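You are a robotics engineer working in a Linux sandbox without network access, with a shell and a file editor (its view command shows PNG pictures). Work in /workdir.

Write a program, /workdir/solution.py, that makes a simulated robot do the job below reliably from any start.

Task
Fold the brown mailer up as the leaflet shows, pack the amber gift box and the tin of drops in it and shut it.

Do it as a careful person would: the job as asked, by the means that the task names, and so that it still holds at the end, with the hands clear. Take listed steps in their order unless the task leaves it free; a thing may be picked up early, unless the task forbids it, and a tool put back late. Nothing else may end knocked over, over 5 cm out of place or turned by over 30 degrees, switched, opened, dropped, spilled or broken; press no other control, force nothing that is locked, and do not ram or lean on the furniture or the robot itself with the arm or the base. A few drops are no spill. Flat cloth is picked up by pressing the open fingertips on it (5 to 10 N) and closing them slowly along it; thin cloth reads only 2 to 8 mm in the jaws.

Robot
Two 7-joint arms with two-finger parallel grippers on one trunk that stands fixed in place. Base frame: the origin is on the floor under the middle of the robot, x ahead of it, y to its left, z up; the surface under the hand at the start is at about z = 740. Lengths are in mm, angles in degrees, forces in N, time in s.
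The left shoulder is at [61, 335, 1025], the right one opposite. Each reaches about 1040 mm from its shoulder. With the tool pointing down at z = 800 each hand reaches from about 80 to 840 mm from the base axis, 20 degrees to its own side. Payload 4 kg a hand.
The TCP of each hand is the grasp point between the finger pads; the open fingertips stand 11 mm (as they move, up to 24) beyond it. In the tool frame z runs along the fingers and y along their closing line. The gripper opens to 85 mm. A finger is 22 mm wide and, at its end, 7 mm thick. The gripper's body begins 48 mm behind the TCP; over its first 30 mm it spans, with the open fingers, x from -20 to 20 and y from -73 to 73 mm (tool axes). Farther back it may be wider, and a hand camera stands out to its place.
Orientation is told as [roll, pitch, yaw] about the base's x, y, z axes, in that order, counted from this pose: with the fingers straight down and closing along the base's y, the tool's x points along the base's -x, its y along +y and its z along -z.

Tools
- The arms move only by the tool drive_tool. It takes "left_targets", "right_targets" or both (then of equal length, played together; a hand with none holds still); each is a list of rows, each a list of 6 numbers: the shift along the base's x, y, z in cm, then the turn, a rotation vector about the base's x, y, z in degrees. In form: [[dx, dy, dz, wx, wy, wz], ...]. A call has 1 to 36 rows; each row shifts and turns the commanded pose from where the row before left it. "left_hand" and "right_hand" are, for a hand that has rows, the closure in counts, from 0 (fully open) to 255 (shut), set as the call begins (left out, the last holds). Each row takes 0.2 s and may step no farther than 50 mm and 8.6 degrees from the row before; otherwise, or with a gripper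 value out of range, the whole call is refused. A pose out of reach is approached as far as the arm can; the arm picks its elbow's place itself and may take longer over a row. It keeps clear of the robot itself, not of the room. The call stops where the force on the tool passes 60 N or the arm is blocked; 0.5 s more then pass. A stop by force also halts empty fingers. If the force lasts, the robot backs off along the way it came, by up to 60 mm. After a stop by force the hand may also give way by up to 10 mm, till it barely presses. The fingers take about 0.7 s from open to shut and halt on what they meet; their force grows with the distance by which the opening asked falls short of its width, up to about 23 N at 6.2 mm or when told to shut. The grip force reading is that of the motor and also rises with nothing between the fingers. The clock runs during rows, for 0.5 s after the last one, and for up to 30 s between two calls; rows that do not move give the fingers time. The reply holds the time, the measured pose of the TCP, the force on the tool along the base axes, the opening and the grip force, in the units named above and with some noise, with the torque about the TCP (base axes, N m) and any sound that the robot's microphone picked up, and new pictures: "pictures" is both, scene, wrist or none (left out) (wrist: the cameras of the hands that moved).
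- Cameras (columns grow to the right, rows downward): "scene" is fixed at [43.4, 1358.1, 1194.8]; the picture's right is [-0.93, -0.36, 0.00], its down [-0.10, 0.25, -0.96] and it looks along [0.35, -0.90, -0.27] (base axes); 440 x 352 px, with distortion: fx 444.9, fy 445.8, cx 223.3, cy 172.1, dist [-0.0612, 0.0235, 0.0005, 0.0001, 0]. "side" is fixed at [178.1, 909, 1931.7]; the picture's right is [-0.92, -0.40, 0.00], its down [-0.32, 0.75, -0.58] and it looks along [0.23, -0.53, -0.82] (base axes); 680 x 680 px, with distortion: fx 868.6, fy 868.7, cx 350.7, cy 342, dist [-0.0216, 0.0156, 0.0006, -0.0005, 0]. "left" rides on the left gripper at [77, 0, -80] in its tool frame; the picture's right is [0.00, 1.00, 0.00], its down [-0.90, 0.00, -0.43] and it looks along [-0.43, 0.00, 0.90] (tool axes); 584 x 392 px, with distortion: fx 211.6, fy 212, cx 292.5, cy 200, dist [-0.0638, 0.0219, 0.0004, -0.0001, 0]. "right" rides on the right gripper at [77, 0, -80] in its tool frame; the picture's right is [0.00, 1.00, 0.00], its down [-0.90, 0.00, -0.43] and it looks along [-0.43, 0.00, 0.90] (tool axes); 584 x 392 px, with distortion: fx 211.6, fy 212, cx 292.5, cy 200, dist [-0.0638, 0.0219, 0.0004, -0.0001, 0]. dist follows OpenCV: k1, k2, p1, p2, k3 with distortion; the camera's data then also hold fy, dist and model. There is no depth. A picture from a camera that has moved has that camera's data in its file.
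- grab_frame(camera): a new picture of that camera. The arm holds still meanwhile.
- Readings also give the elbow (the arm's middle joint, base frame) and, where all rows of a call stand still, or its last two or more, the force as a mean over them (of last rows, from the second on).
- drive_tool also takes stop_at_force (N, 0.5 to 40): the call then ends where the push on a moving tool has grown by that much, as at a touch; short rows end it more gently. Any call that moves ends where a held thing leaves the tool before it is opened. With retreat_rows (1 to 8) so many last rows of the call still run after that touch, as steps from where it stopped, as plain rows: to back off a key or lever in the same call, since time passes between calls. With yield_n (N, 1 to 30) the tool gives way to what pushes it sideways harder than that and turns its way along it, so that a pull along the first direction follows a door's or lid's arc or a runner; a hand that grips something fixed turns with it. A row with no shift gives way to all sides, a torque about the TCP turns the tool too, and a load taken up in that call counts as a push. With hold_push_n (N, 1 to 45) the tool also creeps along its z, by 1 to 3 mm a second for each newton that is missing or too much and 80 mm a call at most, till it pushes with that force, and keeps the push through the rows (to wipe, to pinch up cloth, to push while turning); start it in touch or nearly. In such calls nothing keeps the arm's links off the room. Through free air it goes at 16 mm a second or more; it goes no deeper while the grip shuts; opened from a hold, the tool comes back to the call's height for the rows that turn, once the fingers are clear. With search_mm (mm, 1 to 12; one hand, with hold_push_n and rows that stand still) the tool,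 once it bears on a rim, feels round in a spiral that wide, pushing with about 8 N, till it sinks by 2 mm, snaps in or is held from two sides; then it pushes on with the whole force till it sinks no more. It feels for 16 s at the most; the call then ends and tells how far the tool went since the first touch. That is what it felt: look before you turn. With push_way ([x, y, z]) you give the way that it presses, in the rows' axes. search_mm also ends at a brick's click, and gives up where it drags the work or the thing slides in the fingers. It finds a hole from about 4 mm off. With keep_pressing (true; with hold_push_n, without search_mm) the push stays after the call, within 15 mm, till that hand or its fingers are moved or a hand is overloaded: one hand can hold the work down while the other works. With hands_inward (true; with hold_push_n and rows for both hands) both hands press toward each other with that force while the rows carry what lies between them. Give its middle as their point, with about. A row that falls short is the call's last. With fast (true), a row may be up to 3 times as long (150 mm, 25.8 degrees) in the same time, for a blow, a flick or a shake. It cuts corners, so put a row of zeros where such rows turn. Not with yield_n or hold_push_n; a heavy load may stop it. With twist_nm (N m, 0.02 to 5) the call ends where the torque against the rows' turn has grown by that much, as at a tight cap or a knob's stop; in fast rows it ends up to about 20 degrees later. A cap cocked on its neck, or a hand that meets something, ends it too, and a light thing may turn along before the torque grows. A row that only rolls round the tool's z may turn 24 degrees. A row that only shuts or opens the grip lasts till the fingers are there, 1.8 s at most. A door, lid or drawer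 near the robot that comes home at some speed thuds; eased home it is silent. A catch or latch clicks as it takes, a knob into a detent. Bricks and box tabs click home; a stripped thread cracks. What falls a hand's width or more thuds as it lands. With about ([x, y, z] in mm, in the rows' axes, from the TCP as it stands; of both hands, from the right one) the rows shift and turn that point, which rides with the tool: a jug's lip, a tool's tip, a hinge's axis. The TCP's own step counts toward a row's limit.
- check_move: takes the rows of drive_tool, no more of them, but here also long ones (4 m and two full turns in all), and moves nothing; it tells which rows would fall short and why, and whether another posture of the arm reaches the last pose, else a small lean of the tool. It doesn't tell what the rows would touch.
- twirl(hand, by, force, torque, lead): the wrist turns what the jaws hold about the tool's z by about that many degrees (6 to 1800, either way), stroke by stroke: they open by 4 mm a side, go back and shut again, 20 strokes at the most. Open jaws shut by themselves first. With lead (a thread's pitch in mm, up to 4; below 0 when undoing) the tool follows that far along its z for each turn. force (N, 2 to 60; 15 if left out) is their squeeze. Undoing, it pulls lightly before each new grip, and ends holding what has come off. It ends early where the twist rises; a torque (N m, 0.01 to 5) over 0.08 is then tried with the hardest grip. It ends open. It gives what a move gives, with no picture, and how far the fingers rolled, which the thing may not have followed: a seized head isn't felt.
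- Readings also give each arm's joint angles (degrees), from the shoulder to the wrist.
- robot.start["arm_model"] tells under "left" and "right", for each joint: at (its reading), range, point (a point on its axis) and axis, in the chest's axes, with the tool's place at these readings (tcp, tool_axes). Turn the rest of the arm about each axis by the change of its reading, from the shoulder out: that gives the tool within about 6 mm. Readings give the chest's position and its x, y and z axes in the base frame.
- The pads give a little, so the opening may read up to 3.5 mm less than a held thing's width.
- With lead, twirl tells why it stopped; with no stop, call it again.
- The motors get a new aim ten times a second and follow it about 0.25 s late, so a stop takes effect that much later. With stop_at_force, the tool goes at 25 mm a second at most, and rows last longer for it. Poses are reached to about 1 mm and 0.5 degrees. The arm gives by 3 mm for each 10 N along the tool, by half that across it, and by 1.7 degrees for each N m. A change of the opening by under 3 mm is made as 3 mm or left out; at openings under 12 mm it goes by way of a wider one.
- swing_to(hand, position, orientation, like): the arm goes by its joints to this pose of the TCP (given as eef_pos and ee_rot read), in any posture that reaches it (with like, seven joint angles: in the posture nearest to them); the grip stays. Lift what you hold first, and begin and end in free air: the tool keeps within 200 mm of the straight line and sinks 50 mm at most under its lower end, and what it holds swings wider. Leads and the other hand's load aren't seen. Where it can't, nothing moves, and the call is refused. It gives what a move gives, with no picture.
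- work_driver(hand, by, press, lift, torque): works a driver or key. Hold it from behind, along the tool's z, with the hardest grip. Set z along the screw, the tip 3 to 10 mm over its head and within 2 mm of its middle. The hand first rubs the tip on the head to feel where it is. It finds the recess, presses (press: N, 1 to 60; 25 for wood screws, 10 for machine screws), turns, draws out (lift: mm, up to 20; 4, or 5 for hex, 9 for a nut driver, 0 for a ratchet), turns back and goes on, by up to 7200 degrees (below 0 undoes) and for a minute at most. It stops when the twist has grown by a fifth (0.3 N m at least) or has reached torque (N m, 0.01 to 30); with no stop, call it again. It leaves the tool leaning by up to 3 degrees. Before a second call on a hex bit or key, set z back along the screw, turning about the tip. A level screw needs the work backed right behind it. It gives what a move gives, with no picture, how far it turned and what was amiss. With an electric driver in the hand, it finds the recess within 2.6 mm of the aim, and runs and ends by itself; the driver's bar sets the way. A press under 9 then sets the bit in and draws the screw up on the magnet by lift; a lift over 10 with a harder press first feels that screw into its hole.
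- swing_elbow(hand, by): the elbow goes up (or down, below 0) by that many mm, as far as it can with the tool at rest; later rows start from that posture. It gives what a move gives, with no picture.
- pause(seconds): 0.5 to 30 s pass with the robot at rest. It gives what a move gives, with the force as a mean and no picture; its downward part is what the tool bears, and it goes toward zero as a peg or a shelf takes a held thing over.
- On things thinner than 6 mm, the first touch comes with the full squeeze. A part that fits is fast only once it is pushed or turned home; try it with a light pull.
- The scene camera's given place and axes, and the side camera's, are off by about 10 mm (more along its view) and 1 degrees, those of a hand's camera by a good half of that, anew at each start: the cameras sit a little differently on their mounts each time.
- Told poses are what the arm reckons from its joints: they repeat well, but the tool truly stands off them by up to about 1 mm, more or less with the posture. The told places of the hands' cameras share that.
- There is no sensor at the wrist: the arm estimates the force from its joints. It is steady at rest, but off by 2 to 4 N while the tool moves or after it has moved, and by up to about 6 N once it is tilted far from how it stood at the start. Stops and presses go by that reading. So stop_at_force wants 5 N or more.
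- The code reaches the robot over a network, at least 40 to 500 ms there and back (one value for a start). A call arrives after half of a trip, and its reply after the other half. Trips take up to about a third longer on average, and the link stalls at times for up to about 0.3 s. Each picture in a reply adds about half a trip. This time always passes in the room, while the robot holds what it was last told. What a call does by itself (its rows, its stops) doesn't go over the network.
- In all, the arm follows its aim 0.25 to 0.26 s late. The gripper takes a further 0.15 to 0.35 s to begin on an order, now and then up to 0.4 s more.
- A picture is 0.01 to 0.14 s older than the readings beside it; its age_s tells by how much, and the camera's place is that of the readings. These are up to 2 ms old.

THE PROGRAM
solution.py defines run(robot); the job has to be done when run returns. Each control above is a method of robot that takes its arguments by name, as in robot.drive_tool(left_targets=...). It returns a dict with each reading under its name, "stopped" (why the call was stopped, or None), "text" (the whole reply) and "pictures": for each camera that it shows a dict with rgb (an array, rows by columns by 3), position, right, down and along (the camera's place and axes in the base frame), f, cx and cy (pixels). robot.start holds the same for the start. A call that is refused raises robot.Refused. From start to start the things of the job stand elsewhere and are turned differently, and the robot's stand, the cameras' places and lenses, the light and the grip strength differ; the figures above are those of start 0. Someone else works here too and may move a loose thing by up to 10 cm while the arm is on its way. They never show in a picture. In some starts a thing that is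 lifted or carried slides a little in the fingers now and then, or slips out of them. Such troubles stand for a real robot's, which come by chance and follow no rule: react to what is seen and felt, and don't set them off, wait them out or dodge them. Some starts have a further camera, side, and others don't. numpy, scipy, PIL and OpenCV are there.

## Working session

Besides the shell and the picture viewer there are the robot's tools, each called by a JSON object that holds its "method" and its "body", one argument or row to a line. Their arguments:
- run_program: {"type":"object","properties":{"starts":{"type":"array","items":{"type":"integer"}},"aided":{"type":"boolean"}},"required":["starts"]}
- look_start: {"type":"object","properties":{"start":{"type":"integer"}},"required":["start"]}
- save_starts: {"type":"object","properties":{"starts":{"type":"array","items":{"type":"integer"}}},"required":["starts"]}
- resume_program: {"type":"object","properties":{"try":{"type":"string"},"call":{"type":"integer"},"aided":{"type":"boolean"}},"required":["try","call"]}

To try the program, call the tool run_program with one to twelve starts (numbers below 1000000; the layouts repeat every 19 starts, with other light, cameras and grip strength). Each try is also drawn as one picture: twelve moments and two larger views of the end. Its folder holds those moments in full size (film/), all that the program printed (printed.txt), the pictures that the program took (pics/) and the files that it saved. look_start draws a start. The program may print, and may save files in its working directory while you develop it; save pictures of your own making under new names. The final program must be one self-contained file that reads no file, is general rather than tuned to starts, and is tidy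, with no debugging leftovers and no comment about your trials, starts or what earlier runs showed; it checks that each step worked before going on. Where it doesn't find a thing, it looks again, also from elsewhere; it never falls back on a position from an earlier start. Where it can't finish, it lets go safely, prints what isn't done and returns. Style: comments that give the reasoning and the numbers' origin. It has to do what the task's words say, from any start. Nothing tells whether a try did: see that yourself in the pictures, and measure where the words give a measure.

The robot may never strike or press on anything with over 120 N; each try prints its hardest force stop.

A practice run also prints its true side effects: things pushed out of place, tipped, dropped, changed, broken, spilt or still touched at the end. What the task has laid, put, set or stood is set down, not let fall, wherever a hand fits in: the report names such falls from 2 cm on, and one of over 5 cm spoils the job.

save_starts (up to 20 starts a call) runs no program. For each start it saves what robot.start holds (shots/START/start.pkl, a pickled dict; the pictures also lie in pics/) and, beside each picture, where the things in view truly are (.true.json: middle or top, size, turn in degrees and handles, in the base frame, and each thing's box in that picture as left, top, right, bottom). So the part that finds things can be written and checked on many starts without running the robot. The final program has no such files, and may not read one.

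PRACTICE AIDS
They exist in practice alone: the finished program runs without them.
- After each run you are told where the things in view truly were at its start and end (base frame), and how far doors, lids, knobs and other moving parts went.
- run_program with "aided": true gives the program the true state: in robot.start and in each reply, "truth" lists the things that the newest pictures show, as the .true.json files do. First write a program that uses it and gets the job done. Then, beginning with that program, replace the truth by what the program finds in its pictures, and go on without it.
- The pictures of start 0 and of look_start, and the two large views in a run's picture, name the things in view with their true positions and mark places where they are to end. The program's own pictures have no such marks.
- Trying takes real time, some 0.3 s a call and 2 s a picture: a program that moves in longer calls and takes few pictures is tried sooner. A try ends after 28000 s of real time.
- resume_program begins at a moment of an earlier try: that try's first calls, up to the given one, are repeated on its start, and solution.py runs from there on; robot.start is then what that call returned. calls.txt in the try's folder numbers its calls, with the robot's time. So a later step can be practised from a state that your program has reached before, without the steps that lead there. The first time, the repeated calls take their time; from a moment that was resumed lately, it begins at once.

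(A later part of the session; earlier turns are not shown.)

```bash
cd /workdir; ls; ls fin sim; wc -l fin/*.py; cat fin/p1.py
```

```text
__pycache__
camlib.py
fin
lg
lib0.py
lib1.py
main1.py
main2.py
mk
mont.py
pics
runs
shots
sim
solution.py
st1.py
st2.py
st3.py
st3_ok.py
st4.py
st4_ok.py
st5.py
start0
t1.py
t2.py
t3.py
t4.py
t5.py
t6.py
t7.py
tools_sheet.py
view
fin:
__pycache__
p1.py
p2.py
p3.py
prog.py
tv1.py

sim:
a1.py
arm.py
h.py
ik.py
rep.py
roll.py
t0.py
t1.py
t2.py
t3.py
t4.py
t5.py
t6.py
   367 fin/p1.py
   181 fin/p2.py
   789 fin/p3.py
  1337 fin/prog.py
    16 fin/tv1.py
  2690 total
"""Fold a die-cut mailer, pack the gift box and the tin in it, and shut it.

Lengths are in mm, angles in degrees. The hands are numbered by the side of the mailer that they
work on: -1 left, +1 right. Places on the mailer are given from the middle of its base: u to the
right (or a, outward on a hand's own side), v toward the lid, z up from the table.

The card springs back by about 40 % of a fold, so each panel that has to stand on its own is first
creased far beyond square. The hand cameras find the mailer by its outline against the blue table;
every step starts from a fresh look and is checked by the next one, by the jaws or by the tabs' click.
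"""
import copy
import re

import cv2
import numpy as np
from scipy.spatial.transform import Rotation

LEFT, RIGHT = -1, 1
NAME = {LEFT: 'left', RIGHT: 'right'}
TABLE = 740.0


class Failed(Exception):
    """A step did not work; the message says what was seen or felt."""


def vec(*parts):
    return np.array(parts, float)


def unit(v):
    return v / np.maximum(1e-9, np.linalg.norm(v, axis=-1, keepdims=True))


def sin(angle):
    return np.sin(np.radians(angle))


def cos(angle):
    return np.cos(np.radians(angle))


def rot(*turn):
    """Matrix of a rotation vector."""
    return Rotation.from_rotvec(turn, degrees=True).as_matrix()


def wrap(angle):
    return (angle + 180) % 360 - 180


def span(start, end, step=8):
    """Even steps from start (left out) to end."""
    return np.linspace(start, end, max(1, int(np.ceil(abs(end - start) / step))) + 1)[1:]


# ---------------------------------------------------------------------------------- the mailer
# The die cut, as measured on the flat blank. The creases lie in the middle of the 3 mm board.
HALF_BOARD = 1.5
HALF_LENGTH, HALF_WIDTH = 108.5, 66.7     # creases round the base
EAR_CREASE, WING_CREASE = 105.5, 97.0     # from the middle line
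LID_HEIGHT, LID_WIDTH = 68.8, 130.0       # the lid's crease over the table; from it to the tuck's
SIDE_FLAP = 139.5                         # outer wall, wall top and inner wall, unfolded


def die_cut():
    """panel: (parent, a point on its crease, the crease's direction, outline), parents first."""
    def both_ways(half):
        return half + [(-u, v) for u, v in reversed(half)]

    panels = {
        'base': (None, (0, 0), (1, 0), both_ways([(108.5, -66.7), (108.5, 66.7)])),
        'front': ('base', (0, -66.7), (-1, 0), both_ways([(105.5, -135.3), (105.5, -66.7)])),
        'back': ('base', (0, 66.7), (1, 0), both_ways([(105.5, 66.7), (105.5, 134)])),
        'lid': ('back', (0, 134), (1, 0), both_ways([(97, 134), (97, 264)])),
        'tuck': ('lid', (0, 264), (1, 0), both_ways([(92, 264), (92, 306), (86, 320), (72, 326)]))}
    ear = [(105.5, 69.5), (163, 69.5), (167, 73), (167, 116), (145, 129), (105.5, 132.5)]
    inner = [(183.1, 63), (248, 60), (248, 48), (251, 46), (251, 24), (248, 22)]
    wing = [(97, 258), (156, 238), (156, 191), (140, 167), (125, 150), (110, 139), (97, 136)]
    for h in NAME:
        for name, parent, outline in (
                ('front ear', 'front', [(a, -v) for a, v in ear]),
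                ('back ear', 'back', ear),
                ('outer', 'base', [(108.5, -67), (176.5, -67), (176.5, 67), (108.5, 67)]),
                ('top', ('outer', h), [(176.5, -64), (183.1, -64), (183.1, 64), (176.5, 64)]),
                ('inner', ('top', h), inner + [(a, -v) for a, v in reversed(inner)]),
                ('wing', 'lid', wing)):
            panels[name, h] = (parent, (h * outline[0][0], 0), (0, -h), [(h * a, v) for a, v in outline])
    return panels


def rim_points(panels):
    """Points about 7 mm apart along all outlines: places, directions and their panel's number."""
    places, directions, owners = [], [], []
    for number, panel in enumerate(panels.values()):
        corners = [vec(u, v, HALF_BOARD) for u, v in panel[3]]
        for p, q in zip(corners, corners[1:] + corners[:1]):
            count = max(1, round(np.linalg.norm(q - p) / 7))
            places += [p + (q - p) * (i + 0.5) / count for i in range(count)]
            directions += [unit(q - p)] * count
            owners += [number] * count
    return np.array(places), np.array(directions), np.array(owners)


PANELS = die_cut()
RIM, RIM_DIRECTION, RIM_OWNER = rim_points(PANELS)


class Mailer:
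    """Where the mailer lies (turn 0: lid away from the robot) and how far each crease is folded."""

    def __init__(self, x, y, turn=0.0):
        self.x, self.y, self.turn = x, y, turn
        self.fold = dict.fromkeys(PANELS, 0.0)

    def moved(self, x, y, turn):
        other = copy.deepcopy(self)
        other.x, other.y, other.turn = x, y, turn
        return other

    def way(self, h, a, v, z):
        """A direction on side h, in the base frame."""
        return rot(0, 0, self.turn - 90) @ vec(h * a, v, z)

    def at(self, h, a, v, z):
        return vec(self.x, self.y, TABLE) + self.way(h, a, v, z)

    def rims(self):
        """The outline points in the base frame, with their directions and their panels' normals."""
        frames = {None: (rot(0, 0, self.turn - 90), vec(self.x, self.y, TABLE))}
        for name, (parent, point, axis, _) in PANELS.items():
            outer, origin = frames[parent]
            turn, pivot = rot(*vec(*axis, 0) * self.fold[name]), vec(*point, HALF_BOARD)
            frames[name] = (outer @ turn, origin + outer @ (pivot - turn @ pivot))
        turns, origins = (np.array([frames[name][i] for name in PANELS])[RIM_OWNER] for i in (0, 1))
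        return (np.einsum('nij,nj->ni', turns, RIM) + origins,
                np.einsum('nij,nj->ni', turns, RIM_DIRECTION), turns[:, :, 2])


# -------------------------------------------------------------------------------------- seeing
def sample(image, pixels):
    """Bilinear look-up of an array of pixels; zero outside the picture."""
    return cv2.remap(image, pixels.astype(np.float32), None, cv2.INTER_LINEAR)


def ground(x0, x1, y0, y1, step, z):
    """A level grid of points; rows run along x, columns along y."""
    return np.stack(np.meshgrid(np.arange(x0, x1, step), np.arange(y0, y1, step), [z], indexing='ij'), -1)[:, :, 0]


class View:
    """A hand camera's picture without its distortion, sorted into card, table and the rest.

    mount is that camera's error: a turn (3), a shift (3), and how many pixels its blur adds to card.
    """

    def __init__(self, picture, mount):
        self.mount = mount
        self.position = np.array(picture['position'], float)
        self.axes = np.array([picture[k] for k in ('right', 'down', 'along')], float)
        self.focus, self.middle = vec(picture['f'], picture['fy']), vec(picture['cx'], picture['cy'])
        lens = np.array([[self.focus[0], 0, self.middle[0]], [0, self.focus[1], self.middle[1]], [0, 0, 1]])
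        rgb = cv2.undistort(np.asarray(picture['rgb'], np.float32), lens, np.array(picture['dist'], float))
        self.red, self.green, self.blue = cv2.split(cv2.GaussianBlur(rgb, (0, 0), 0.7))
        self.warmth = self.red - self.blue
        # Card is warm and the table cool under any colour cast; the gripper is too dark to be either.
        hue = self.warmth / (self.red + self.blue + 20)
        self.card = ((hue > 0.12) & (self.red > 60)).astype(np.float32)
        self.table = ((hue < -0.02) & (self.blue > 35)).astype(np.float32)
        self.votes = self.card - self.table

    def pixel(self, points):
        local = ((points - self.position) @ self.axes.T - self.mount[3:6]) @ rot(*self.mount[:3])
        return local[..., :2] / np.maximum(local[..., 2:], 10) * self.focus + self.middle

    def confine(self, room):
        """Only what has the free table behind it may vote: wall, floor and leaflet are brown too."""
        rows, columns = np.indices(self.votes.shape)
        rays = np.dstack([(np.dstack([columns, rows]) - self.middle) / self.focus, np.ones(rows.shape)]) @ self.axes
        hits = self.position + rays * ((TABLE - self.position[2]) / np.minimum(rays[..., 2:], -1e-3))
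        self.votes = (self.card - self.table) * room.holds(hits[..., 0], hits[..., 1], 15)
        return self

    def silhouette(self, mailer):
        points, _, normals = mailer.rims()
        mask = np.zeros(self.card.shape, np.uint8)
        for face in (-HALF_BOARD, 0, HALF_BOARD):
            pixels = np.round(np.clip(self.pixel(points + face * normals), -4000, 4000) * 8).astype(np.int32)
            for number in range(len(PANELS)):
                cv2.fillPoly(mask, [pixels[RIM_OWNER == number]], 1, shift=3)
        return mask.astype(np.float32)

    def edges(self, mailer, reach):
        """Look across the expected silhouette, reach pixels each way, for a step from card to table.

        Gives the outline points that found one, their outward normals, the pixels where they ought
        to lie, and the number of points that the picture contradicts.
        """
        points, directions, normals = mailer.rims()
        pixels = self.pixel(points)
        across = unit(self.pixel(points + directions) - pixels) @ np.array([[0, 1], [-1, 0]])
        thickness = np.abs(np.sum((self.pixel(points + HALF_BOARD * normals) - pixels) * across, -1))
        which = np.tile(np.arange(len(points)), 2)
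        outward = np.vstack([across, -across])
        steps = np.arange(-reach - 4, reach + 5)
        lines = pixels[which, None] + outward[:, None] * (thickness[which, None] + steps)[..., None]
        middle = reach + 4
        exposed = sample(1 - self.silhouette(mailer), lines[:, middle + 2:middle + 5]).min(1) > 0.7
        if not exposed.any():
            return which[exposed], outward[exposed], outward[exposed], 0
        which, outward, lines = which[exposed], outward[exposed], lines[exposed]
        votes = sample(self.votes, lines[:, [middle - 3, middle + 3]])
        against = np.sum((votes[:, 0] < -0.5) | (votes[:, 1] > 0.5))
        drop = np.maximum(0, -np.gradient(sample(self.warmth, lines), axis=1))
        merit = (drop[:, 3:-3] * (sample(self.card, lines)[:, :-6] > 0.5) * (sample(self.table, lines)[:, 6:] > 0.5)
                 / (1 + (2 * steps[3:-3] / reach) ** 2))
        window = merit.argmax(1)[:, None] + np.arange(1, 6)
        weights = np.take_along_axis(drop, window, 1) + 1e-6
        offset = np.sum(weights * steps[window], 1) / weights.sum(1)
        found = merit.max(1) > 1
        return which[found], outward[found], (pixels[which] + outward * offset[:, None])[found], against


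def search(views, mailer, reach, step, turns):
    """Coarse search: the place within reach, and the turn, at which most of the mailer is seen as card."""
    points = mailer.moved(0, 0, 0).rims()[0]
    centres = np.array([points[RIM_OWNER == number].mean(0) for number in range(len(PANELS))])
    points = (0.85 * points + 0.15 * centres[RIM_OWNER])[::5]
    shifts = ground(-reach, reach + 1, -reach, reach + 1, step, 0).reshape(-1, 3) + vec(mailer.x, mailer.y, 0)
    best = []
    for turn in mailer.turn + np.asarray(turns, float):
        placed = shifts[:, None] + points @ rot(0, 0, turn).T
        votes = sum(sample(0.4 * np.maximum(view.votes, 0) - view.table, view.pixel(placed)).sum(1) for view in views)
        best.append((votes.max(), *shifts[votes.argmax(), :2], wrap(turn)))
    return mailer.moved(*max(best)[1:])


def scan(views, mailer, panel, angles):
    """The fold of a panel, out of angles, at which the silhouette covers most card and least table.

    A panel that shows no difference keeps the fold that was expected.
    """
    trial = copy.deepcopy(mailer)

    def merit(angle):
        trial.fold[panel] = angle
        covered = sum(np.sum(view.silhouette(trial) * view.votes) for view in views)
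        return covered - 2 * abs(angle - mailer.fold[panel])

    return max([mailer.fold[panel], *angles], key=merit)


def fit(views, mailer, panels=(), mounts=()):
    """Robust least squares on the silhouette's edges, for the place, the given panels' folds and the
    given cameras' mount errors. Gives the mailer and the share of its silhouette that agrees."""
    mailer = copy.deepcopy(mailer)
    start = np.concatenate([[mailer.x, mailer.y, mailer.turn], [mailer.fold[p] for p in panels], *mounts])
    # The spreads keep what the pictures don't show near what was expected. The mounts' are the robot's data.
    spread = vec(40, 40, 10, *[6] * len(panels), *[0.6, 0.6, 0.6, 6, 6, 6, 0.5] * len(mounts))

    def misses(values, edges):
        mailer.x, mailer.y, mailer.turn = values[:3]
        mailer.fold.update(zip(panels, values[3:]))
        for mount, part in zip(mounts, values[3 + len(panels):].reshape(-1, 7)):
            mount[:] = part
        points = mailer.rims()[0]
        return np.concatenate([np.sum((view.pixel(points[which]) - aim) * outward, -1) + view.mount[6]
                               for view, (which, outward, aim, _) in zip(views, edges)])

    values = start.copy()
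    for reach in (18, 14, 10, 7, 5, 4, 4):
        edges = [view.edges(mailer, reach) for view in views]
        miss = misses(values, edges)
        slopes = np.array([misses(values + 0.1 * e, edges) - miss for e in np.eye(len(values))]).T / 0.1
        change = np.zeros(len(values))
        for _ in range(4):
            weight = 0.25 / (1 + ((miss + slopes @ change) / (reach / 4)) ** 2)
            change = np.linalg.solve(slopes.T * weight @ slopes + np.diag(spread ** -2),
                                     (start - values) / spread ** 2 - slopes.T * weight @ miss)
        values += change
        miss = misses(values, edges)
    agreeing = np.sum(np.abs(miss) < 2)
    # The added 10 keeps a handful of points from passing for a good match.
    return mailer, agreeing / (agreeing + sum(e[3] for e in edges) + 10)


class Room:
    """The free part of the table: from its near edge to the leaflet's stand, from the windbreak on
    its right to its left edge. It is read from views of the flat blank and the table round it."""

    def __init__(self, views, mailer):
        grid = ground(100, 1200, -1000, 1000, 5, TABLE)
        xs, ys = grid[:, 0, 0], grid[0, :, 1]
        pixels = [view.pixel(grid) for view in views]
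        blue = sum(sample(view.table, p) for view, p in zip(views, pixels)) > 0.9
        blue = cv2.morphologyEx(blue.astype(np.uint8), cv2.MORPH_OPEN, np.ones((3, 3)))
        _, parts, sizes, _ = cv2.connectedComponentsWithStats(blue)
        if len(sizes) < 2:
            raise Failed('the table was not seen')
        blue = parts == 1 + sizes[1:, cv2.CC_STAT_AREA].argmax()
        self.near = np.median(xs[blue.argmax(0)][blue.any(0)])
        rows = blue[(xs > self.near + 30) & (xs < self.near + 400)]
        self.right, self.left = np.median(ys[rows.argmax(1)]), np.median(ys[::-1][rows[:, ::-1].argmax(1)])
        # The stand is the large patch on the table that no view shows blue, other than the blank.
        cover = ~blue & (grid[..., 0] > self.near + 300) & (grid[..., 1] > self.right + 40) & (grid[..., 1] < self.left - 40)
        cover &= sum(sample(np.float32(view.green > 90) * (1 - view.silhouette(mailer)), p)
                     for view, p in zip(views, pixels)) > 1.5
        cover = cv2.morphologyEx(cover.astype(np.uint8), cv2.MORPH_OPEN, np.ones((9, 25)))
        self.far = xs[cover.any(1).argmax()] if cover.any() else xs[blue.any(1)].max()

    def holds(self, x, y, margin):
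        return (x > self.near + margin) & (x < self.far - margin) & (y > self.right + margin) & (y < self.left - margin)


class Item:
    """A thing to pack: its width in the jaws, its height, its hand, and its place (a, v) in the mailer."""

    def __init__(self, name, width, height, hand, place, is_round):
        self.name, self.width, self.height = name, width, height
        self.hand, self.place, self.is_round = hand, place, is_round

    def pattern(self, turn, step, background):
        """How warm its top looks from above, with a margin of background round it."""
        x, y = np.moveaxis(ground(-50, 50.1, -50, 50.1, step, 0) @ rot(0, 0, turn), -1, 0)[:2]
        if self.is_round:
            face = np.where(np.hypot(x, y) < 27, 2.0, background)
            mask = np.hypot(x, y) < 40
        else:
            # Navy, with a light border, an amber oval at one end and lettering at the other.
            beyond = np.maximum(np.abs(x) - 37.5, np.abs(y) - 25)
            face = np.select([beyond > 0, beyond > -3, np.hypot((x - 19) / 9, y / 12) < 1,
                              (np.abs(x + 13) < 17) & (np.abs(y + 5) < 6)], [background, 0.9, 2.0, 0.9], 0.4)
            mask = beyond < 9
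        return cv2.GaussianBlur(face.astype(np.float32), (0, 0), 1.5 / step), mask.astype(np.float32)

    def match(self, view, box, step, turns, floor, allowed):
        grid = ground(box[0] - 50, box[1] + 50, box[2] - 50, box[3] + 50, step, TABLE + floor + self.height)
        pixels = view.pixel(grid)
        # On card the tin stands out by its red, not by its warmth.
        top = sample(view.red - view.green if self.is_round else view.warmth, pixels)
        background = (1.0 if self.is_round else 1.6) if floor else 0.0
        best = []
        for turn in [0] if self.is_round else turns:
            face, mask = self.pattern(turn, step, background)
            score = np.nan_to_num(cv2.matchTemplate(top, face, cv2.TM_CCOEFF_NORMED, mask=mask), posinf=0, neginf=0)
            gain = cv2.matchTemplate(top, face, cv2.TM_CCOEFF, mask=mask) / (mask.sum() * face[mask > 0].var())
            x, y = np.moveaxis(grid[:score.shape[0], :score.shape[1], :2] + 50, -1, 0)
            score *= (gain > 12) * allowed(x, y)
            i = score.argmax()
            best.append((score.flat[i], x.flat[i], y.flat[i], turn))
        return max(best)

    def find(self, views, box, allowed, floor=0):
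        """Its place and turn within box (x from, to, y from, to) and where allowed, or None.
        floor is the height of the card that it stands on, if any."""
        best = [(0, 0, 0, 0)]
        for view in views:
            score, x, y, turn = self.match(view, box, 100 / 30, range(0, 360, 15), floor, allowed)
            if score > 0.5:
                best.append(self.match(view, (x - 6, x + 6, y - 6, y + 6), 1, turn + np.arange(-12, 13, 2), floor, allowed))
        self.score, x, y, turn = max(best)
        return vec(x, y, turn) if self.score > (0.8 if self.is_round else 0.62) else None


# Side by side, clear of the wings (a > 92), the tuck's sweep (v < -45) and each other's jaws.
GIFT_BOX = Item('amber gift box', 50, 22, LEFT, (35, 12), False)
TIN = Item('tin of drops', 54, 20, RIGHT, (36, 20), True)
```

```bash
cd /workdir; cat fin/p2.py; sed -n 1,330p fin/p3.py
```

```text
# -------------------------------------------------------------------------------------- moving
# A pose is [x, y, z of the TCP, lean (a level rotation vector, x and y), yaw]. Yaw runs on past 180,
# so that rows between two poses turn the way that the wrist can.
FINGERS_DOWN = np.diag([-1.0, 1.0, -1.0])
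SHUT_TIP = (0, 0, 24)      # the end of the shut fingers in the tool frame; it is 22 by 14 mm
SHUT, OPEN = 0, 85         # openings


def tool_axes(pose):
    return rot(pose[3], pose[4], 0) @ rot(0, 0, pose[5]) @ FINGERS_DOWN


def make_pose(position, turn, near_yaw):
    """The pose for a rotation matrix counted from fingers down, with its yaw closest to near_yaw."""
    lean = unit(np.cross([0, 0, 1], turn[:, 2])) * np.degrees(np.arccos(min(1, turn[2, 2])))
    upright = rot(*-lean) @ turn
    yaw = np.degrees(np.arctan2(upright[1, 0], upright[0, 0]))
    return vec(*position, lean[0], lean[1], near_yaw + wrap(yaw - near_yaw))


def turned(pose, point, turn):
    """A pose after a rigid turn (rotation vector) about a point."""
    matrix = rot(*turn)
    return make_pose(point + matrix @ (pose[:3] - point), matrix @ tool_axes(pose) @ FINGERS_DOWN, pose[5] + turn[2])


def shifted(pose, shift):
    return pose + vec(*shift, 0, 0, 0)


def raised(pose, height):
    return shifted(pose, (0, 0, height))


def drawn_back(pose, distance):
    return shifted(pose, -distance * tool_axes(pose)[:, 2])


def leaning(position, yaw, lean):
    """A pose whose top leans toward its own camera; at a lean of -25 the camera looks straight down."""
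    x, y, _ = rot(0, 0, yaw) @ vec(-lean, 0, 0)
    return vec(*position, -y, x, yaw)


def tip_reach(opening):
    """How far the fingertips stand beyond the TCP: they swing on 57 mm links, from 11 (open) to 24 (shut)."""
    return np.sqrt(57.1 ** 2 - (opening / 2 - 5) ** 2) - 32.9


def posture(h, pose, swivel):
    """Joint angles and elbow for a pose, with the elbow swung outward by swivel from its highest place.
    From the arm model: upper arm 421, forearm 314, wrist centre 310 behind the TCP."""
    axes = tool_axes(pose)
    tool, shoulder, up = axes[:, 2], vec(61, -h * 335, 1025), vec(0, 0, 1)
    to_wrist = pose[:3] - 310 * tool - shoulder
    length, along = min(np.linalg.norm(to_wrist), 733), unit(to_wrist)
    foot = (421 ** 2 - 314 ** 2 + length ** 2) / (2 * length)
    high = unit(up - along * along[2])
    upper = unit(foot * along + np.sqrt(421 ** 2 - foot ** 2) * (cos(swivel) * high + h * sin(swivel) * np.cross(along, high)))
    fore = unit(length * along - 421 * upper)
    hinges = [unit(np.cross(p, q)) for p, q in ((up, upper), (upper, fore), (fore, tool))]

    def bend(p, q):
        return np.arccos(np.clip(p @ q, -1, 1))

    def roll(p, q, axis):
        return -h * np.arctan2(np.cross(p, q) @ axis, p @ q)

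    joints = [h * np.arctan2(upper[1], upper[0]), bend(upper, up), roll(hinges[0], hinges[1], upper), bend(upper, fore),
              roll(hinges[1], hinges[2], fore), bend(fore, tool), roll(np.cross(tool, hinges[2]), axes[:, 0], tool)]
    return np.degrees(joints), shoulder + 421 * upper


class Arms:
    """Drives the hands through absolute poses, and keeps what they felt and heard."""

    def __init__(self, robot):
        self.robot, self.reply = robot, robot.start
        self.aim = {h: vec(0, 0, 0, 0, 0, -90 * h) for h in NAME}
        self.pressing = set()      # hands whose push the robot keeps up by itself
        self.carrying = False
        self.clicks = 0
        self.windbreak = -np.inf   # y of the wall on the right, once it has been seen
        self.sync(*NAME)

    def note(self, reply):
        self.reply = reply
        self.clicks += str(reply.get('heard', '')).count('click')

    def sync(self, *hands):
        """Take the measured pose as the commanded one: true in free air and after a stop."""
        for h in hands:
            turn = Rotation.from_euler('xyz', self.reply[NAME[h] + '_ee_rot'], degrees=True).as_matrix()
            self.aim[h] = make_pose(self.reply[NAME[h] + '_eef_pos'], turn, self.aim[h][5])

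    def opening(self, h):
        return self.reply[NAME[h] + '_grip_width']

    def wait(self, seconds):
        self.note(self.robot.pause(seconds=seconds))

    def steps(self, h, poses, step, turn):
        """The poses from the commanded one on, filled in so that no row is longer than step and turn."""
        steps, last = [], self.aim[h]
        for pose in poses:
            change = pose - last
            count = max(np.linalg.norm(change[:3]) / step, (np.linalg.norm(change[3:5]) + abs(change[5])) / turn)
            steps += list(np.linspace(last, pose, max(1, int(np.ceil(count - 1e-6))) + 1)[1:])
            last = pose
        return steps

    def move(self, ways, jaws=None, step=45, **options):
        """Play each hand's poses (ways), with the openings (jaws) set as they begin."""
        step, turn = (100, 24) if options.get('fast') else (step, 8.4)
        todo = {h: self.steps(h, poses, step, turn) for h, poses in ways.items()}
        self.pressing -= set(ways)
        while any(todo.values()):
            count = min(36, max(map(len, todo.values())))
            call = {NAME[h] + '_hand': int(np.clip(3 * (85.2 - width), 0, 255)) for h, width in (jaws or {}).items()}
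            for h, steps in todo.items():
                poses = [self.aim[h]] + steps[:count]
                poses += poses[-1:] * (count + 1 - len(poses))
                call[NAME[h] + '_targets'] = [
                    [*((q - p)[:3] / 10).tolist(),
                     *Rotation.from_matrix(tool_axes(q) @ tool_axes(p).T).as_rotvec(degrees=True).tolist()]
                    for p, q in zip(poses, poses[1:])]
                self.aim[h] = poses[-1]
            self.note(self.robot.drive_tool(**call, **options))
            stopped = self.reply['stopped'] or ''
            if 'left the tool' in stopped and not self.carrying:
                # Card that slides out between spread fingers ends a call too, and takes the push off
                # both hands: go on from that row, and have a holding hand push again.
                row = re.search(r'row (\d+)', stopped)
                done = int(row.group(1)) if row else count
                rest = {h: todo.get(h, [])[done:] or [self.aim[h]] for h in NAME if h not in self.pressing}
                self.sync(*rest)
                todo = {h: self.steps(h, poses, step, turn) for h, poses in rest.items()}
            elif stopped:
                self.sync(*NAME)
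                raise Failed(stopped)
            elif 'out of reach' in self.reply['text']:
                wanted = dict(self.aim)
                self.sync(*todo)
                if any(np.linalg.norm(wanted[h][:3] - self.aim[h][:3]) > 6 for h in todo):
                    raise Failed('a pose is out of reach')
                return
            else:
                todo = {h: steps[count:] for h, steps in todo.items()}

    def set_jaws(self, h, width, rows=3):
        """Open or shut one hand where it stands. The fingers start up to 0.75 s late and take 0.7 s."""
        self.move({h: [self.aim[h]] * rows}, {h: width})

    def press_down(self, h, force):
        self.move({h: [self.aim[h]] * 6}, hold_push_n=force, push_way=[0, 0, -1], keep_pressing=True)
        self.pressing.add(h)

    def rise(self, h, height):
        self.move({h: [raised(self.aim[h], height)]})
        self.sync(h)

    def swing(self, h, pose, swivel):
        """Go to a pose in a chosen posture. Rows keep the posture that they begin with, so this is
        what keeps the joints off their stops, and the right elbow off the windbreak, in what follows."""
        while swivel > -40 and posture(h, pose, swivel)[1][1] < self.windbreak + 125:
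            swivel -= 5
        angles = Rotation.from_matrix(tool_axes(pose) @ FINGERS_DOWN).as_euler('xyz', degrees=True)
        for change in (0, -15, 10):
            try:
                self.note(self.robot.swing_to(hand=NAME[h], position=pose[:3].tolist(), orientation=angles.tolist(),
                                              like=posture(h, pose, swivel + change)[0].tolist()))
            except self.robot.Refused:
                continue
            self.aim[h] = pose.copy()
            if not self.reply['stopped']:
                return
            self.sync(*NAME)
            break
        raise Failed('the %s arm found no way to its pose' % NAME[h])


# ------------------------------------------------------------------------------------- the job
def on_lid(a, r, depth=0.0, closing=0.0):
    """(a, v, z) of a point r up the lid and depth inside it, with the back wall square and the lid
    closed by that angle."""
    return vec(a, HALF_WIDTH - r * sin(closing) - depth * cos(closing), LID_HEIGHT + r * cos(closing) - depth * sin(closing))


class Job:
    def __init__(self, robot):
        self.robot, self.arms = robot, Arms(robot)
        self.mounts = {h: np.zeros(7) for h in NAME}
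        self.mailer = self.room = self.lane = None
        self.views = []
        self.places = {}       # item: x, y, turn where it was last seen on the table
        self.packed = set()
        self.latched = set()   # sides whose tabs are in their slots
        self.holder = RIGHT    # the hand that holds the mailer down; it lets go last

    # ---- poses

    def pose(self, h, a, v, z, out=0, back=0, spin=0, tip=SHUT_TIP, normal=None):
        """Hand h with the tool point tip at (a, v, z). Its top leans outward and toward the lid by out
        and back; spin 0 puts its camera to the front, 90 inward, 180 to the back. With normal, the
        shut fingers touch a face with that normal by their nearest corner."""
        lean = self.mailer.way(h, out, back, 0)
        pose = vec(0, 0, 0, -lean[1], lean[0], self.mailer.turn - h * spin)
        axes = tool_axes(pose)
        if normal is not None:
            toward = np.clip(-6 * axes.T @ self.mailer.way(h, *normal), -1, 1)
            tip = (11 * toward[0], 6 * toward[1], SHUT_TIP[2])
        pose[:3] = self.mailer.at(h, a, v, z) - axes @ tip
        return pose

    def behind_wall(self, h, a, side, fold, r, out, back, spin=0, overlap=0):
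        """Shut fingers on the outer face of the front (side -1) or back (+1) wall, r from its crease.
        With overlap their flank lies on the wall's edge, and their tip that far under it."""
        v = side * (HALF_WIDTH + r * cos(fold) + HALF_BOARD * sin(fold))
        z = HALF_BOARD + r * sin(fold) - HALF_BOARD * cos(fold)
        if overlap:
            return self.pose(h, a, v, z, out, back, spin, tip=(side * 11, 0, SHUT_TIP[2] - overlap))
        return self.pose(h, a, v, z, out, back, spin, normal=(0, side * sin(fold), -cos(fold)))

    def travel(self, h, a, v, z, jaws):
        """Go through free air without turning the hand, to where a swing is clear of the mailer."""
        self.arms.move({h: [vec(*self.pose(h, a, v, z)[:3], *self.arms.aim[h][3:])]}, {h: jaws}, fast=True)

    def hold_down(self, h, a, v, out, force, high=80, meanwhile=None):
        """Pin the card to the table. Its creases take up to 0.4 N m, far more than its weight gives."""
        def over(z):
            return self.pose(h, a, v, 3 + z, out, normal=(0, 0, 1))

        self.holder = h
        self.arms.move({h: [over(high), over(14)], **(meanwhile or {})}, {h: SHUT})
        self.arms.move({h: [over(-8)]}, step=11)
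        self.arms.press_down(h, force)

    def pinch(self, h, what):
        """Shut the jaws on one thickness of the board."""
        self.arms.set_jaws(h, SHUT, 4)
        if not 1.2 < self.arms.opening(h) < 7:
            raise Failed('the jaws read %.1f mm on the %s' % (self.arms.opening(h), what))

    def let_go(self):
        """Open what is spread or holds card, and draw each hand back the way that its fingers point."""
        self.arms.carrying = False
        for h in (-self.holder, self.holder):
            try:
                width = self.arms.opening(h)
                if width > 1:
                    self.arms.set_jaws(h, min(OPEN, width + 25))
                self.arms.move({h: [drawn_back(self.arms.aim[h], 90)]}, step=15)
                self.arms.sync(h)
            except (Failed, self.robot.Refused) as trouble:
                print('while letting go:', trouble)

    # ---- looking

    def take_views(self, pictures):
        self.views = [View(pictures[NAME[h]], self.mounts[h]) for h in NAME if NAME[h] in pictures]
        return [view.confine(self.room) for view in self.views] if self.room else self.views

    def locate(self, views, doubtful=()):
        """Update the mailer from views, searching wider each time. doubtful: panels that may stand
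        anywhere. Panels that lie on the table or are locked keep their fold and fix the place."""
        loose = ['lid', 'tuck', ('wing', LEFT), ('wing', RIGHT)] if self.mailer.fold['back'] or doubtful else []
        if len(self.latched) < 2:
            for wall in ('front', 'back'):
                if self.mailer.fold[wall] or wall in doubtful:
                    loose += [wall] + [(wall + ' ear', h) for h in NAME if h not in self.latched]
        loose += [panel for panel in doubtful if panel not in loose]
        for area in (None, (40, 8, range(-12, 13, 4)), (150, 15, range(-45, 46, 9))):
            mailer = search(views, self.mailer, *area) if area else self.mailer
            if doubtful:
                mailer = fit(views, mailer, loose)[0]
                for panel in doubtful:
                    mailer.fold[panel] = scan(views, mailer, panel, range(0, 101, 5))
            mailer, agreement = fit(views, mailer, loose)
            if agreement > 0.7:
                self.mailer = mailer
                return True
        return False

    def look(self, *doubtful):
        """Find the mailer from beside both its ends, over the top of its wings; failing that, from higher."""
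        for side, ahead, height, spin in ((200, 0, 260, 20), (230, -50, 340, 50), (170, 30, 380, 20)):
            x = np.clip(self.mailer.x + ahead, 380, 560)
            y = max(self.mailer.y, self.room.right + 500)
            poses = {h: leaning((x, y - h * side, TABLE + height), -h * spin, 0) for h in NAME}
            self.arms.move({h: [raised(self.arms.aim[h], max(0, TABLE + 200 - self.arms.aim[h][2])), poses[h]] for h in NAME},
                           fast=True, pictures='wrist')
            self.arms.sync(*NAME)
            if self.locate(self.take_views(self.arms.reply['pictures']), doubtful):
                return
        raise Failed('the mailer was not recognised')

    def glance(self, h, *doubtful):
        """Update the mailer from one hand's camera, wherever that hand stands."""
        return self.locate(self.take_views(self.robot.grab_frame(camera=NAME[h])['pictures']), doubtful)

    def survey(self):
        """Find the blank, the table's free part and the items. Each camera sees the blank from three
        headings, which tells the errors of its mount apart from the blank's place."""
        stations = ((420, 200, 1010, 170, -10), (540, 230, 1010, 95, -20), (430, 230, 1080, 20, 0))
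        views = []
        for lift in (0, 60):
            poses = [{h: leaning((x, -h * y, z + lift), -h * spin, lean) for h in NAME} for x, y, z, spin, lean in stations]
            # One arm may have to get out of the other's way first.
            waiting = [LEFT, RIGHT]
            for attempt in range(4):
                try:
                    if waiting:
                        self.arms.swing(waiting[0], poses[0][waiting[0]], -5)
                        waiting.pop(0)
                except Failed:
                    waiting.reverse()
            for pose in poses:
                self.arms.move({h: [pose[h]] for h in NAME}, {LEFT: OPEN, RIGHT: OPEN}, fast=True, pictures='wrist')
                views += self.take_views(self.arms.reply['pictures'])
            views = views[-6:]
            mailer = search(views, Mailer(460, 0), 300, 25, range(0, 360, 12))
            mailer = search(views, mailer, 24, 8, range(-9, 10, 3))
            mailer, agreement = fit(views, mailer, mounts=list(self.mounts.values()))
            if agreement > 0.85:
                break
        else:
            raise Failed('the blank was not found')
        self.mailer, self.room = mailer, Room(views, mailer)
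        self.arms.windbreak = self.room.right
        # The y at which the work is done: the right arm needs 715 mm between it and the windbreak.
        self.lane = float(np.clip(self.room.right + 715, 0, 190))
        for item in (GIFT_BOX, TIN):
            self.spot(item, views)

    def spot(self, item, views, near=None):
        """Note where an item stands on the table: anywhere, or within 140 mm of near."""
        room = self.room
        box = (room.near, room.far, room.right, room.left)
        if near is not None:
            box = (near[0] - 140, near[0] + 140, near[1] - 140, near[1] + 140)
        place = item.find(views, box, lambda x, y: room.holds(x, y, 10))
        if place is not None:
            self.places[item] = place
        return place is not None

    def until(self, what, done, act, *doubtful, tries=3):
        """Act and look until a step is done."""
        for _ in range(tries):
            if done():
                return
            try:
                act()
            except Failed as trouble:
                print('%s: %s' % (what, trouble))
                self.let_go()
            self.look(*doubtful)
        if not done():
            raise Failed(what + ' did not work')

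    def fold_until(self, what, panel, angle, act, tries=3):
        self.until(what, lambda: self.mailer.fold[panel] >= angle, act, panel, tries=tries)

    # ---- the items

    def grasp_pose(self, item, x, y, yaw, height):
        """Jaws across an item that is height over the table, their tips 7 mm over its foot. The lean
        keeps the hand clear of the upright lid when it sets the item down."""
        return leaning((x, y, TABLE + height + 7 + tip_reach(item.width)), yaw, 12)

    def over_item(self, item, height):
        h, (x, y, turn) = item.hand, self.places[item]
        # The tin is taken with the camera away from the windbreak; the gift box across its width.
        spin = 90 if item.is_round else (-h * turn + 5) % 180 - 5
        return self.grasp_pose(item, x, y, -h * spin, height)

    def seek(self, item):
        """Find an item on the table: in the last views, from over its last place, or along its side."""
        h, room = item.hand, self.room
        if self.spot(item, self.views, self.places.get(item)):
            return
        stations = [self.places[item][:2]] if item in self.places else []
        stations += [(x, self.lane - h * side) for side in (300, 480) for x in (380, 560)]
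        for x, y in stations:
            pose = leaning((np.clip(x, 330, 600), np.clip(y, room.right + 220, 640), TABLE + 300), -h * 90, -15)
            self.arms.move({h: [raised(self.arms.aim[h], pose[2] - self.arms.aim[h][2])]}, fast=True)
            self.arms.swing(h, pose, 10)
            if self.spot(item, self.take_views(self.robot.grab_frame(camera=NAME[h])['pictures'])):
                return
        raise Failed('the %s was not found' % item.name)

    def pick(self, item):
        h, arms = item.hand, self.arms
        self.holder = -h
        self.seek(item)
        high = self.over_item(item, 170)
        arms.move({h: [vec(*(0.4 * arms.aim[h][:2] + 0.6 * high[:2]), TABLE + 260, *arms.aim[h][3:])]}, {h: OPEN}, fast=True)
        arms.swing(h, high, 15)
        # Someone may move it meanwhile: close in until a look from just over it finds it where expected.
        for height in (150, 60, 60, 60):
            expected = self.places[item]
            arms.move({h: [self.over_item(item, height)]}, pictures='wrist')
            if not self.spot(item, self.take_views(arms.reply['pictures']), expected):
                raise Failed('the %s is no longer there' % item.name)
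            if height < 100 and np.linalg.norm((self.places[item] - expected)[:2]) < 8:
                break
        arms.move({h: [self.over_item(item, 32)]})
        arms.move({h: [self.over_item(item, 0)]}, stop_at_force=12)
        # 5 mm short of its width: a firm hold that does not crush, and a reading that tells it is there.
        arms.set_jaws(h, item.width - 5, 5)
        self.check_held(item)
        arms.carrying = True

    def check_held(self, item):
        if not -3.5 < self.arms.opening(item.hand) - item.width < 4:
            raise Failed('the jaws read %.1f mm on the %s' % (self.arms.opening(item.hand), item.name))

    def set_down(self, item, pose):
        h, arms = item.hand, self.arms
        arms.move({h: [raised(pose, 8)]})
        self.check_held(item)
        arms.move({h: [raised(pose, -1)]}, step=5)
        arms.carrying = False
        arms.set_jaws(h, item.width + 9, 4)
        arms.move({h: [raised(pose, 90)]})

    def is_clear(self, x, y, route, margin=0):
        """Whether an item there is out of the way of the hands, which reach 340 mm to each side at
        table height, and of the mailer along its route."""
        rims = np.vstack([mailer.rims()[0][::3, :2] for mailer in route])
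        return abs(y - self.lane) > 400 + margin and np.linalg.norm(rims - (x, y), axis=1).min() > 70 + margin

    def make_room(self, route):
        """Stand the items aside where they are in the way."""
        room = self.room
        for item in (GIFT_BOX, TIN):
            if item in self.places:
                self.spot(item, self.views, self.places[item])
            spots = [(x, self.lane - item.hand * side) for x in range(340, 601, 65) for side in range(430, 700, 40)]
            spots = [p for p in spots if room.holds(*p, 110) and self.is_clear(*p, route, 20)]

            def done():
                return not spots or item in self.places and self.is_clear(*self.places[item][:2], route)

            def stand_aside():
                self.pick(item)
                x, y = min(spots, key=lambda p: np.linalg.norm(p - self.places[item][:2]))
                pose = self.grasp_pose(item, x, y, self.arms.aim[item.hand][5], 0)
                self.arms.move({item.hand: [raised(self.arms.aim[item.hand], 15), raised(pose, 15)]})
                self.set_down(item, pose)
                self.places[item][:2] = x, y

            self.until('standing the %s aside' % item.name, done, stand_aside, tries=4)

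    def inside(self, item):
        """Where the last views show an item in the mailer: (a, v, turn against its length), or None."""
        m, h = self.mailer, item.hand

        def local(x, y):
            u, v = rot(0, 0, 90 - m.turn)[:2, :2] @ np.array([np.ravel(x) - m.x, np.ravel(y) - m.y])
            return u.reshape(np.shape(x)), v.reshape(np.shape(x))

        def on_floor(x, y):
            u, v = local(x, y)
            return (np.abs(u) < 80) & (np.abs(v) < 45)

        place = item.find(self.views, (m.x - 60, m.x + 60, m.y - 90, m.y + 90), on_floor, floor=3)
        if place is not None:
            u, v = local(*place[:2])
            return vec(h * u, v, place[2] - m.turn)

    def pack(self, item):
        """Carry an item in, low until the side wall so that a slip does no harm, and see that it lies
        clear of where the wings and the tuck go. One that slipped inside is slid to its place."""
        h, arms = item.hand, self.arms

        def held_at(a, v, height):
            return self.grasp_pose(item, *self.mailer.at(h, a, v, 0)[:2], self.mailer.turn, height)

        def carry_in():
            self.pick(item)
            a, v = item.place
            arms.move({h: [raised(arms.aim[h], 15), held_at(200, -15, 15), held_at(165, -15, 90), held_at(a, v - 12, 90),
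                           held_at(a, v, 60)]})
            self.set_down(item, held_at(a, v, 3))

        def slide(a, v):
            lean = np.clip(-a / 4, -18, 18), np.clip(-v / 2.5 - 8, -22, 8)
            arms.move({h: [self.pose(h, a, -10, 130, *lean)]}, {h: SHUT})
            arms.move({h: [self.pose(h, a, v, 45, *lean), self.pose(h, a, v, item.height - 1, *lean)]}, step=12)
            arms.move({h: [self.pose(h, *item.place, item.height - 1, *lean)]}, step=8)
            arms.rise(h, 90)

        for _ in range(5):
            found = None
            try:
                if item in self.packed:
                    arms.move({h: [raised(arms.aim[h], max(0, TABLE + 130 - arms.aim[h][2])), held_at(30, -20, 130)]},
                              {h: OPEN}, pictures='wrist')
                    self.take_views(arms.reply['pictures'])
                    found = self.inside(item)
                    if found is not None:
                        a, v, turn = found
                        half = (27, 27) if item.is_round else np.abs(rot(0, 0, turn)[:2, :2]) @ (25, 37.5)
                        if abs(a) + half[0] < 92 and v - half[1] > -48:
                            return self.look()
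                        slide(a, v)
                        continue
                    self.look()
                # From here on it may be inside, even if it slips on the way.
```

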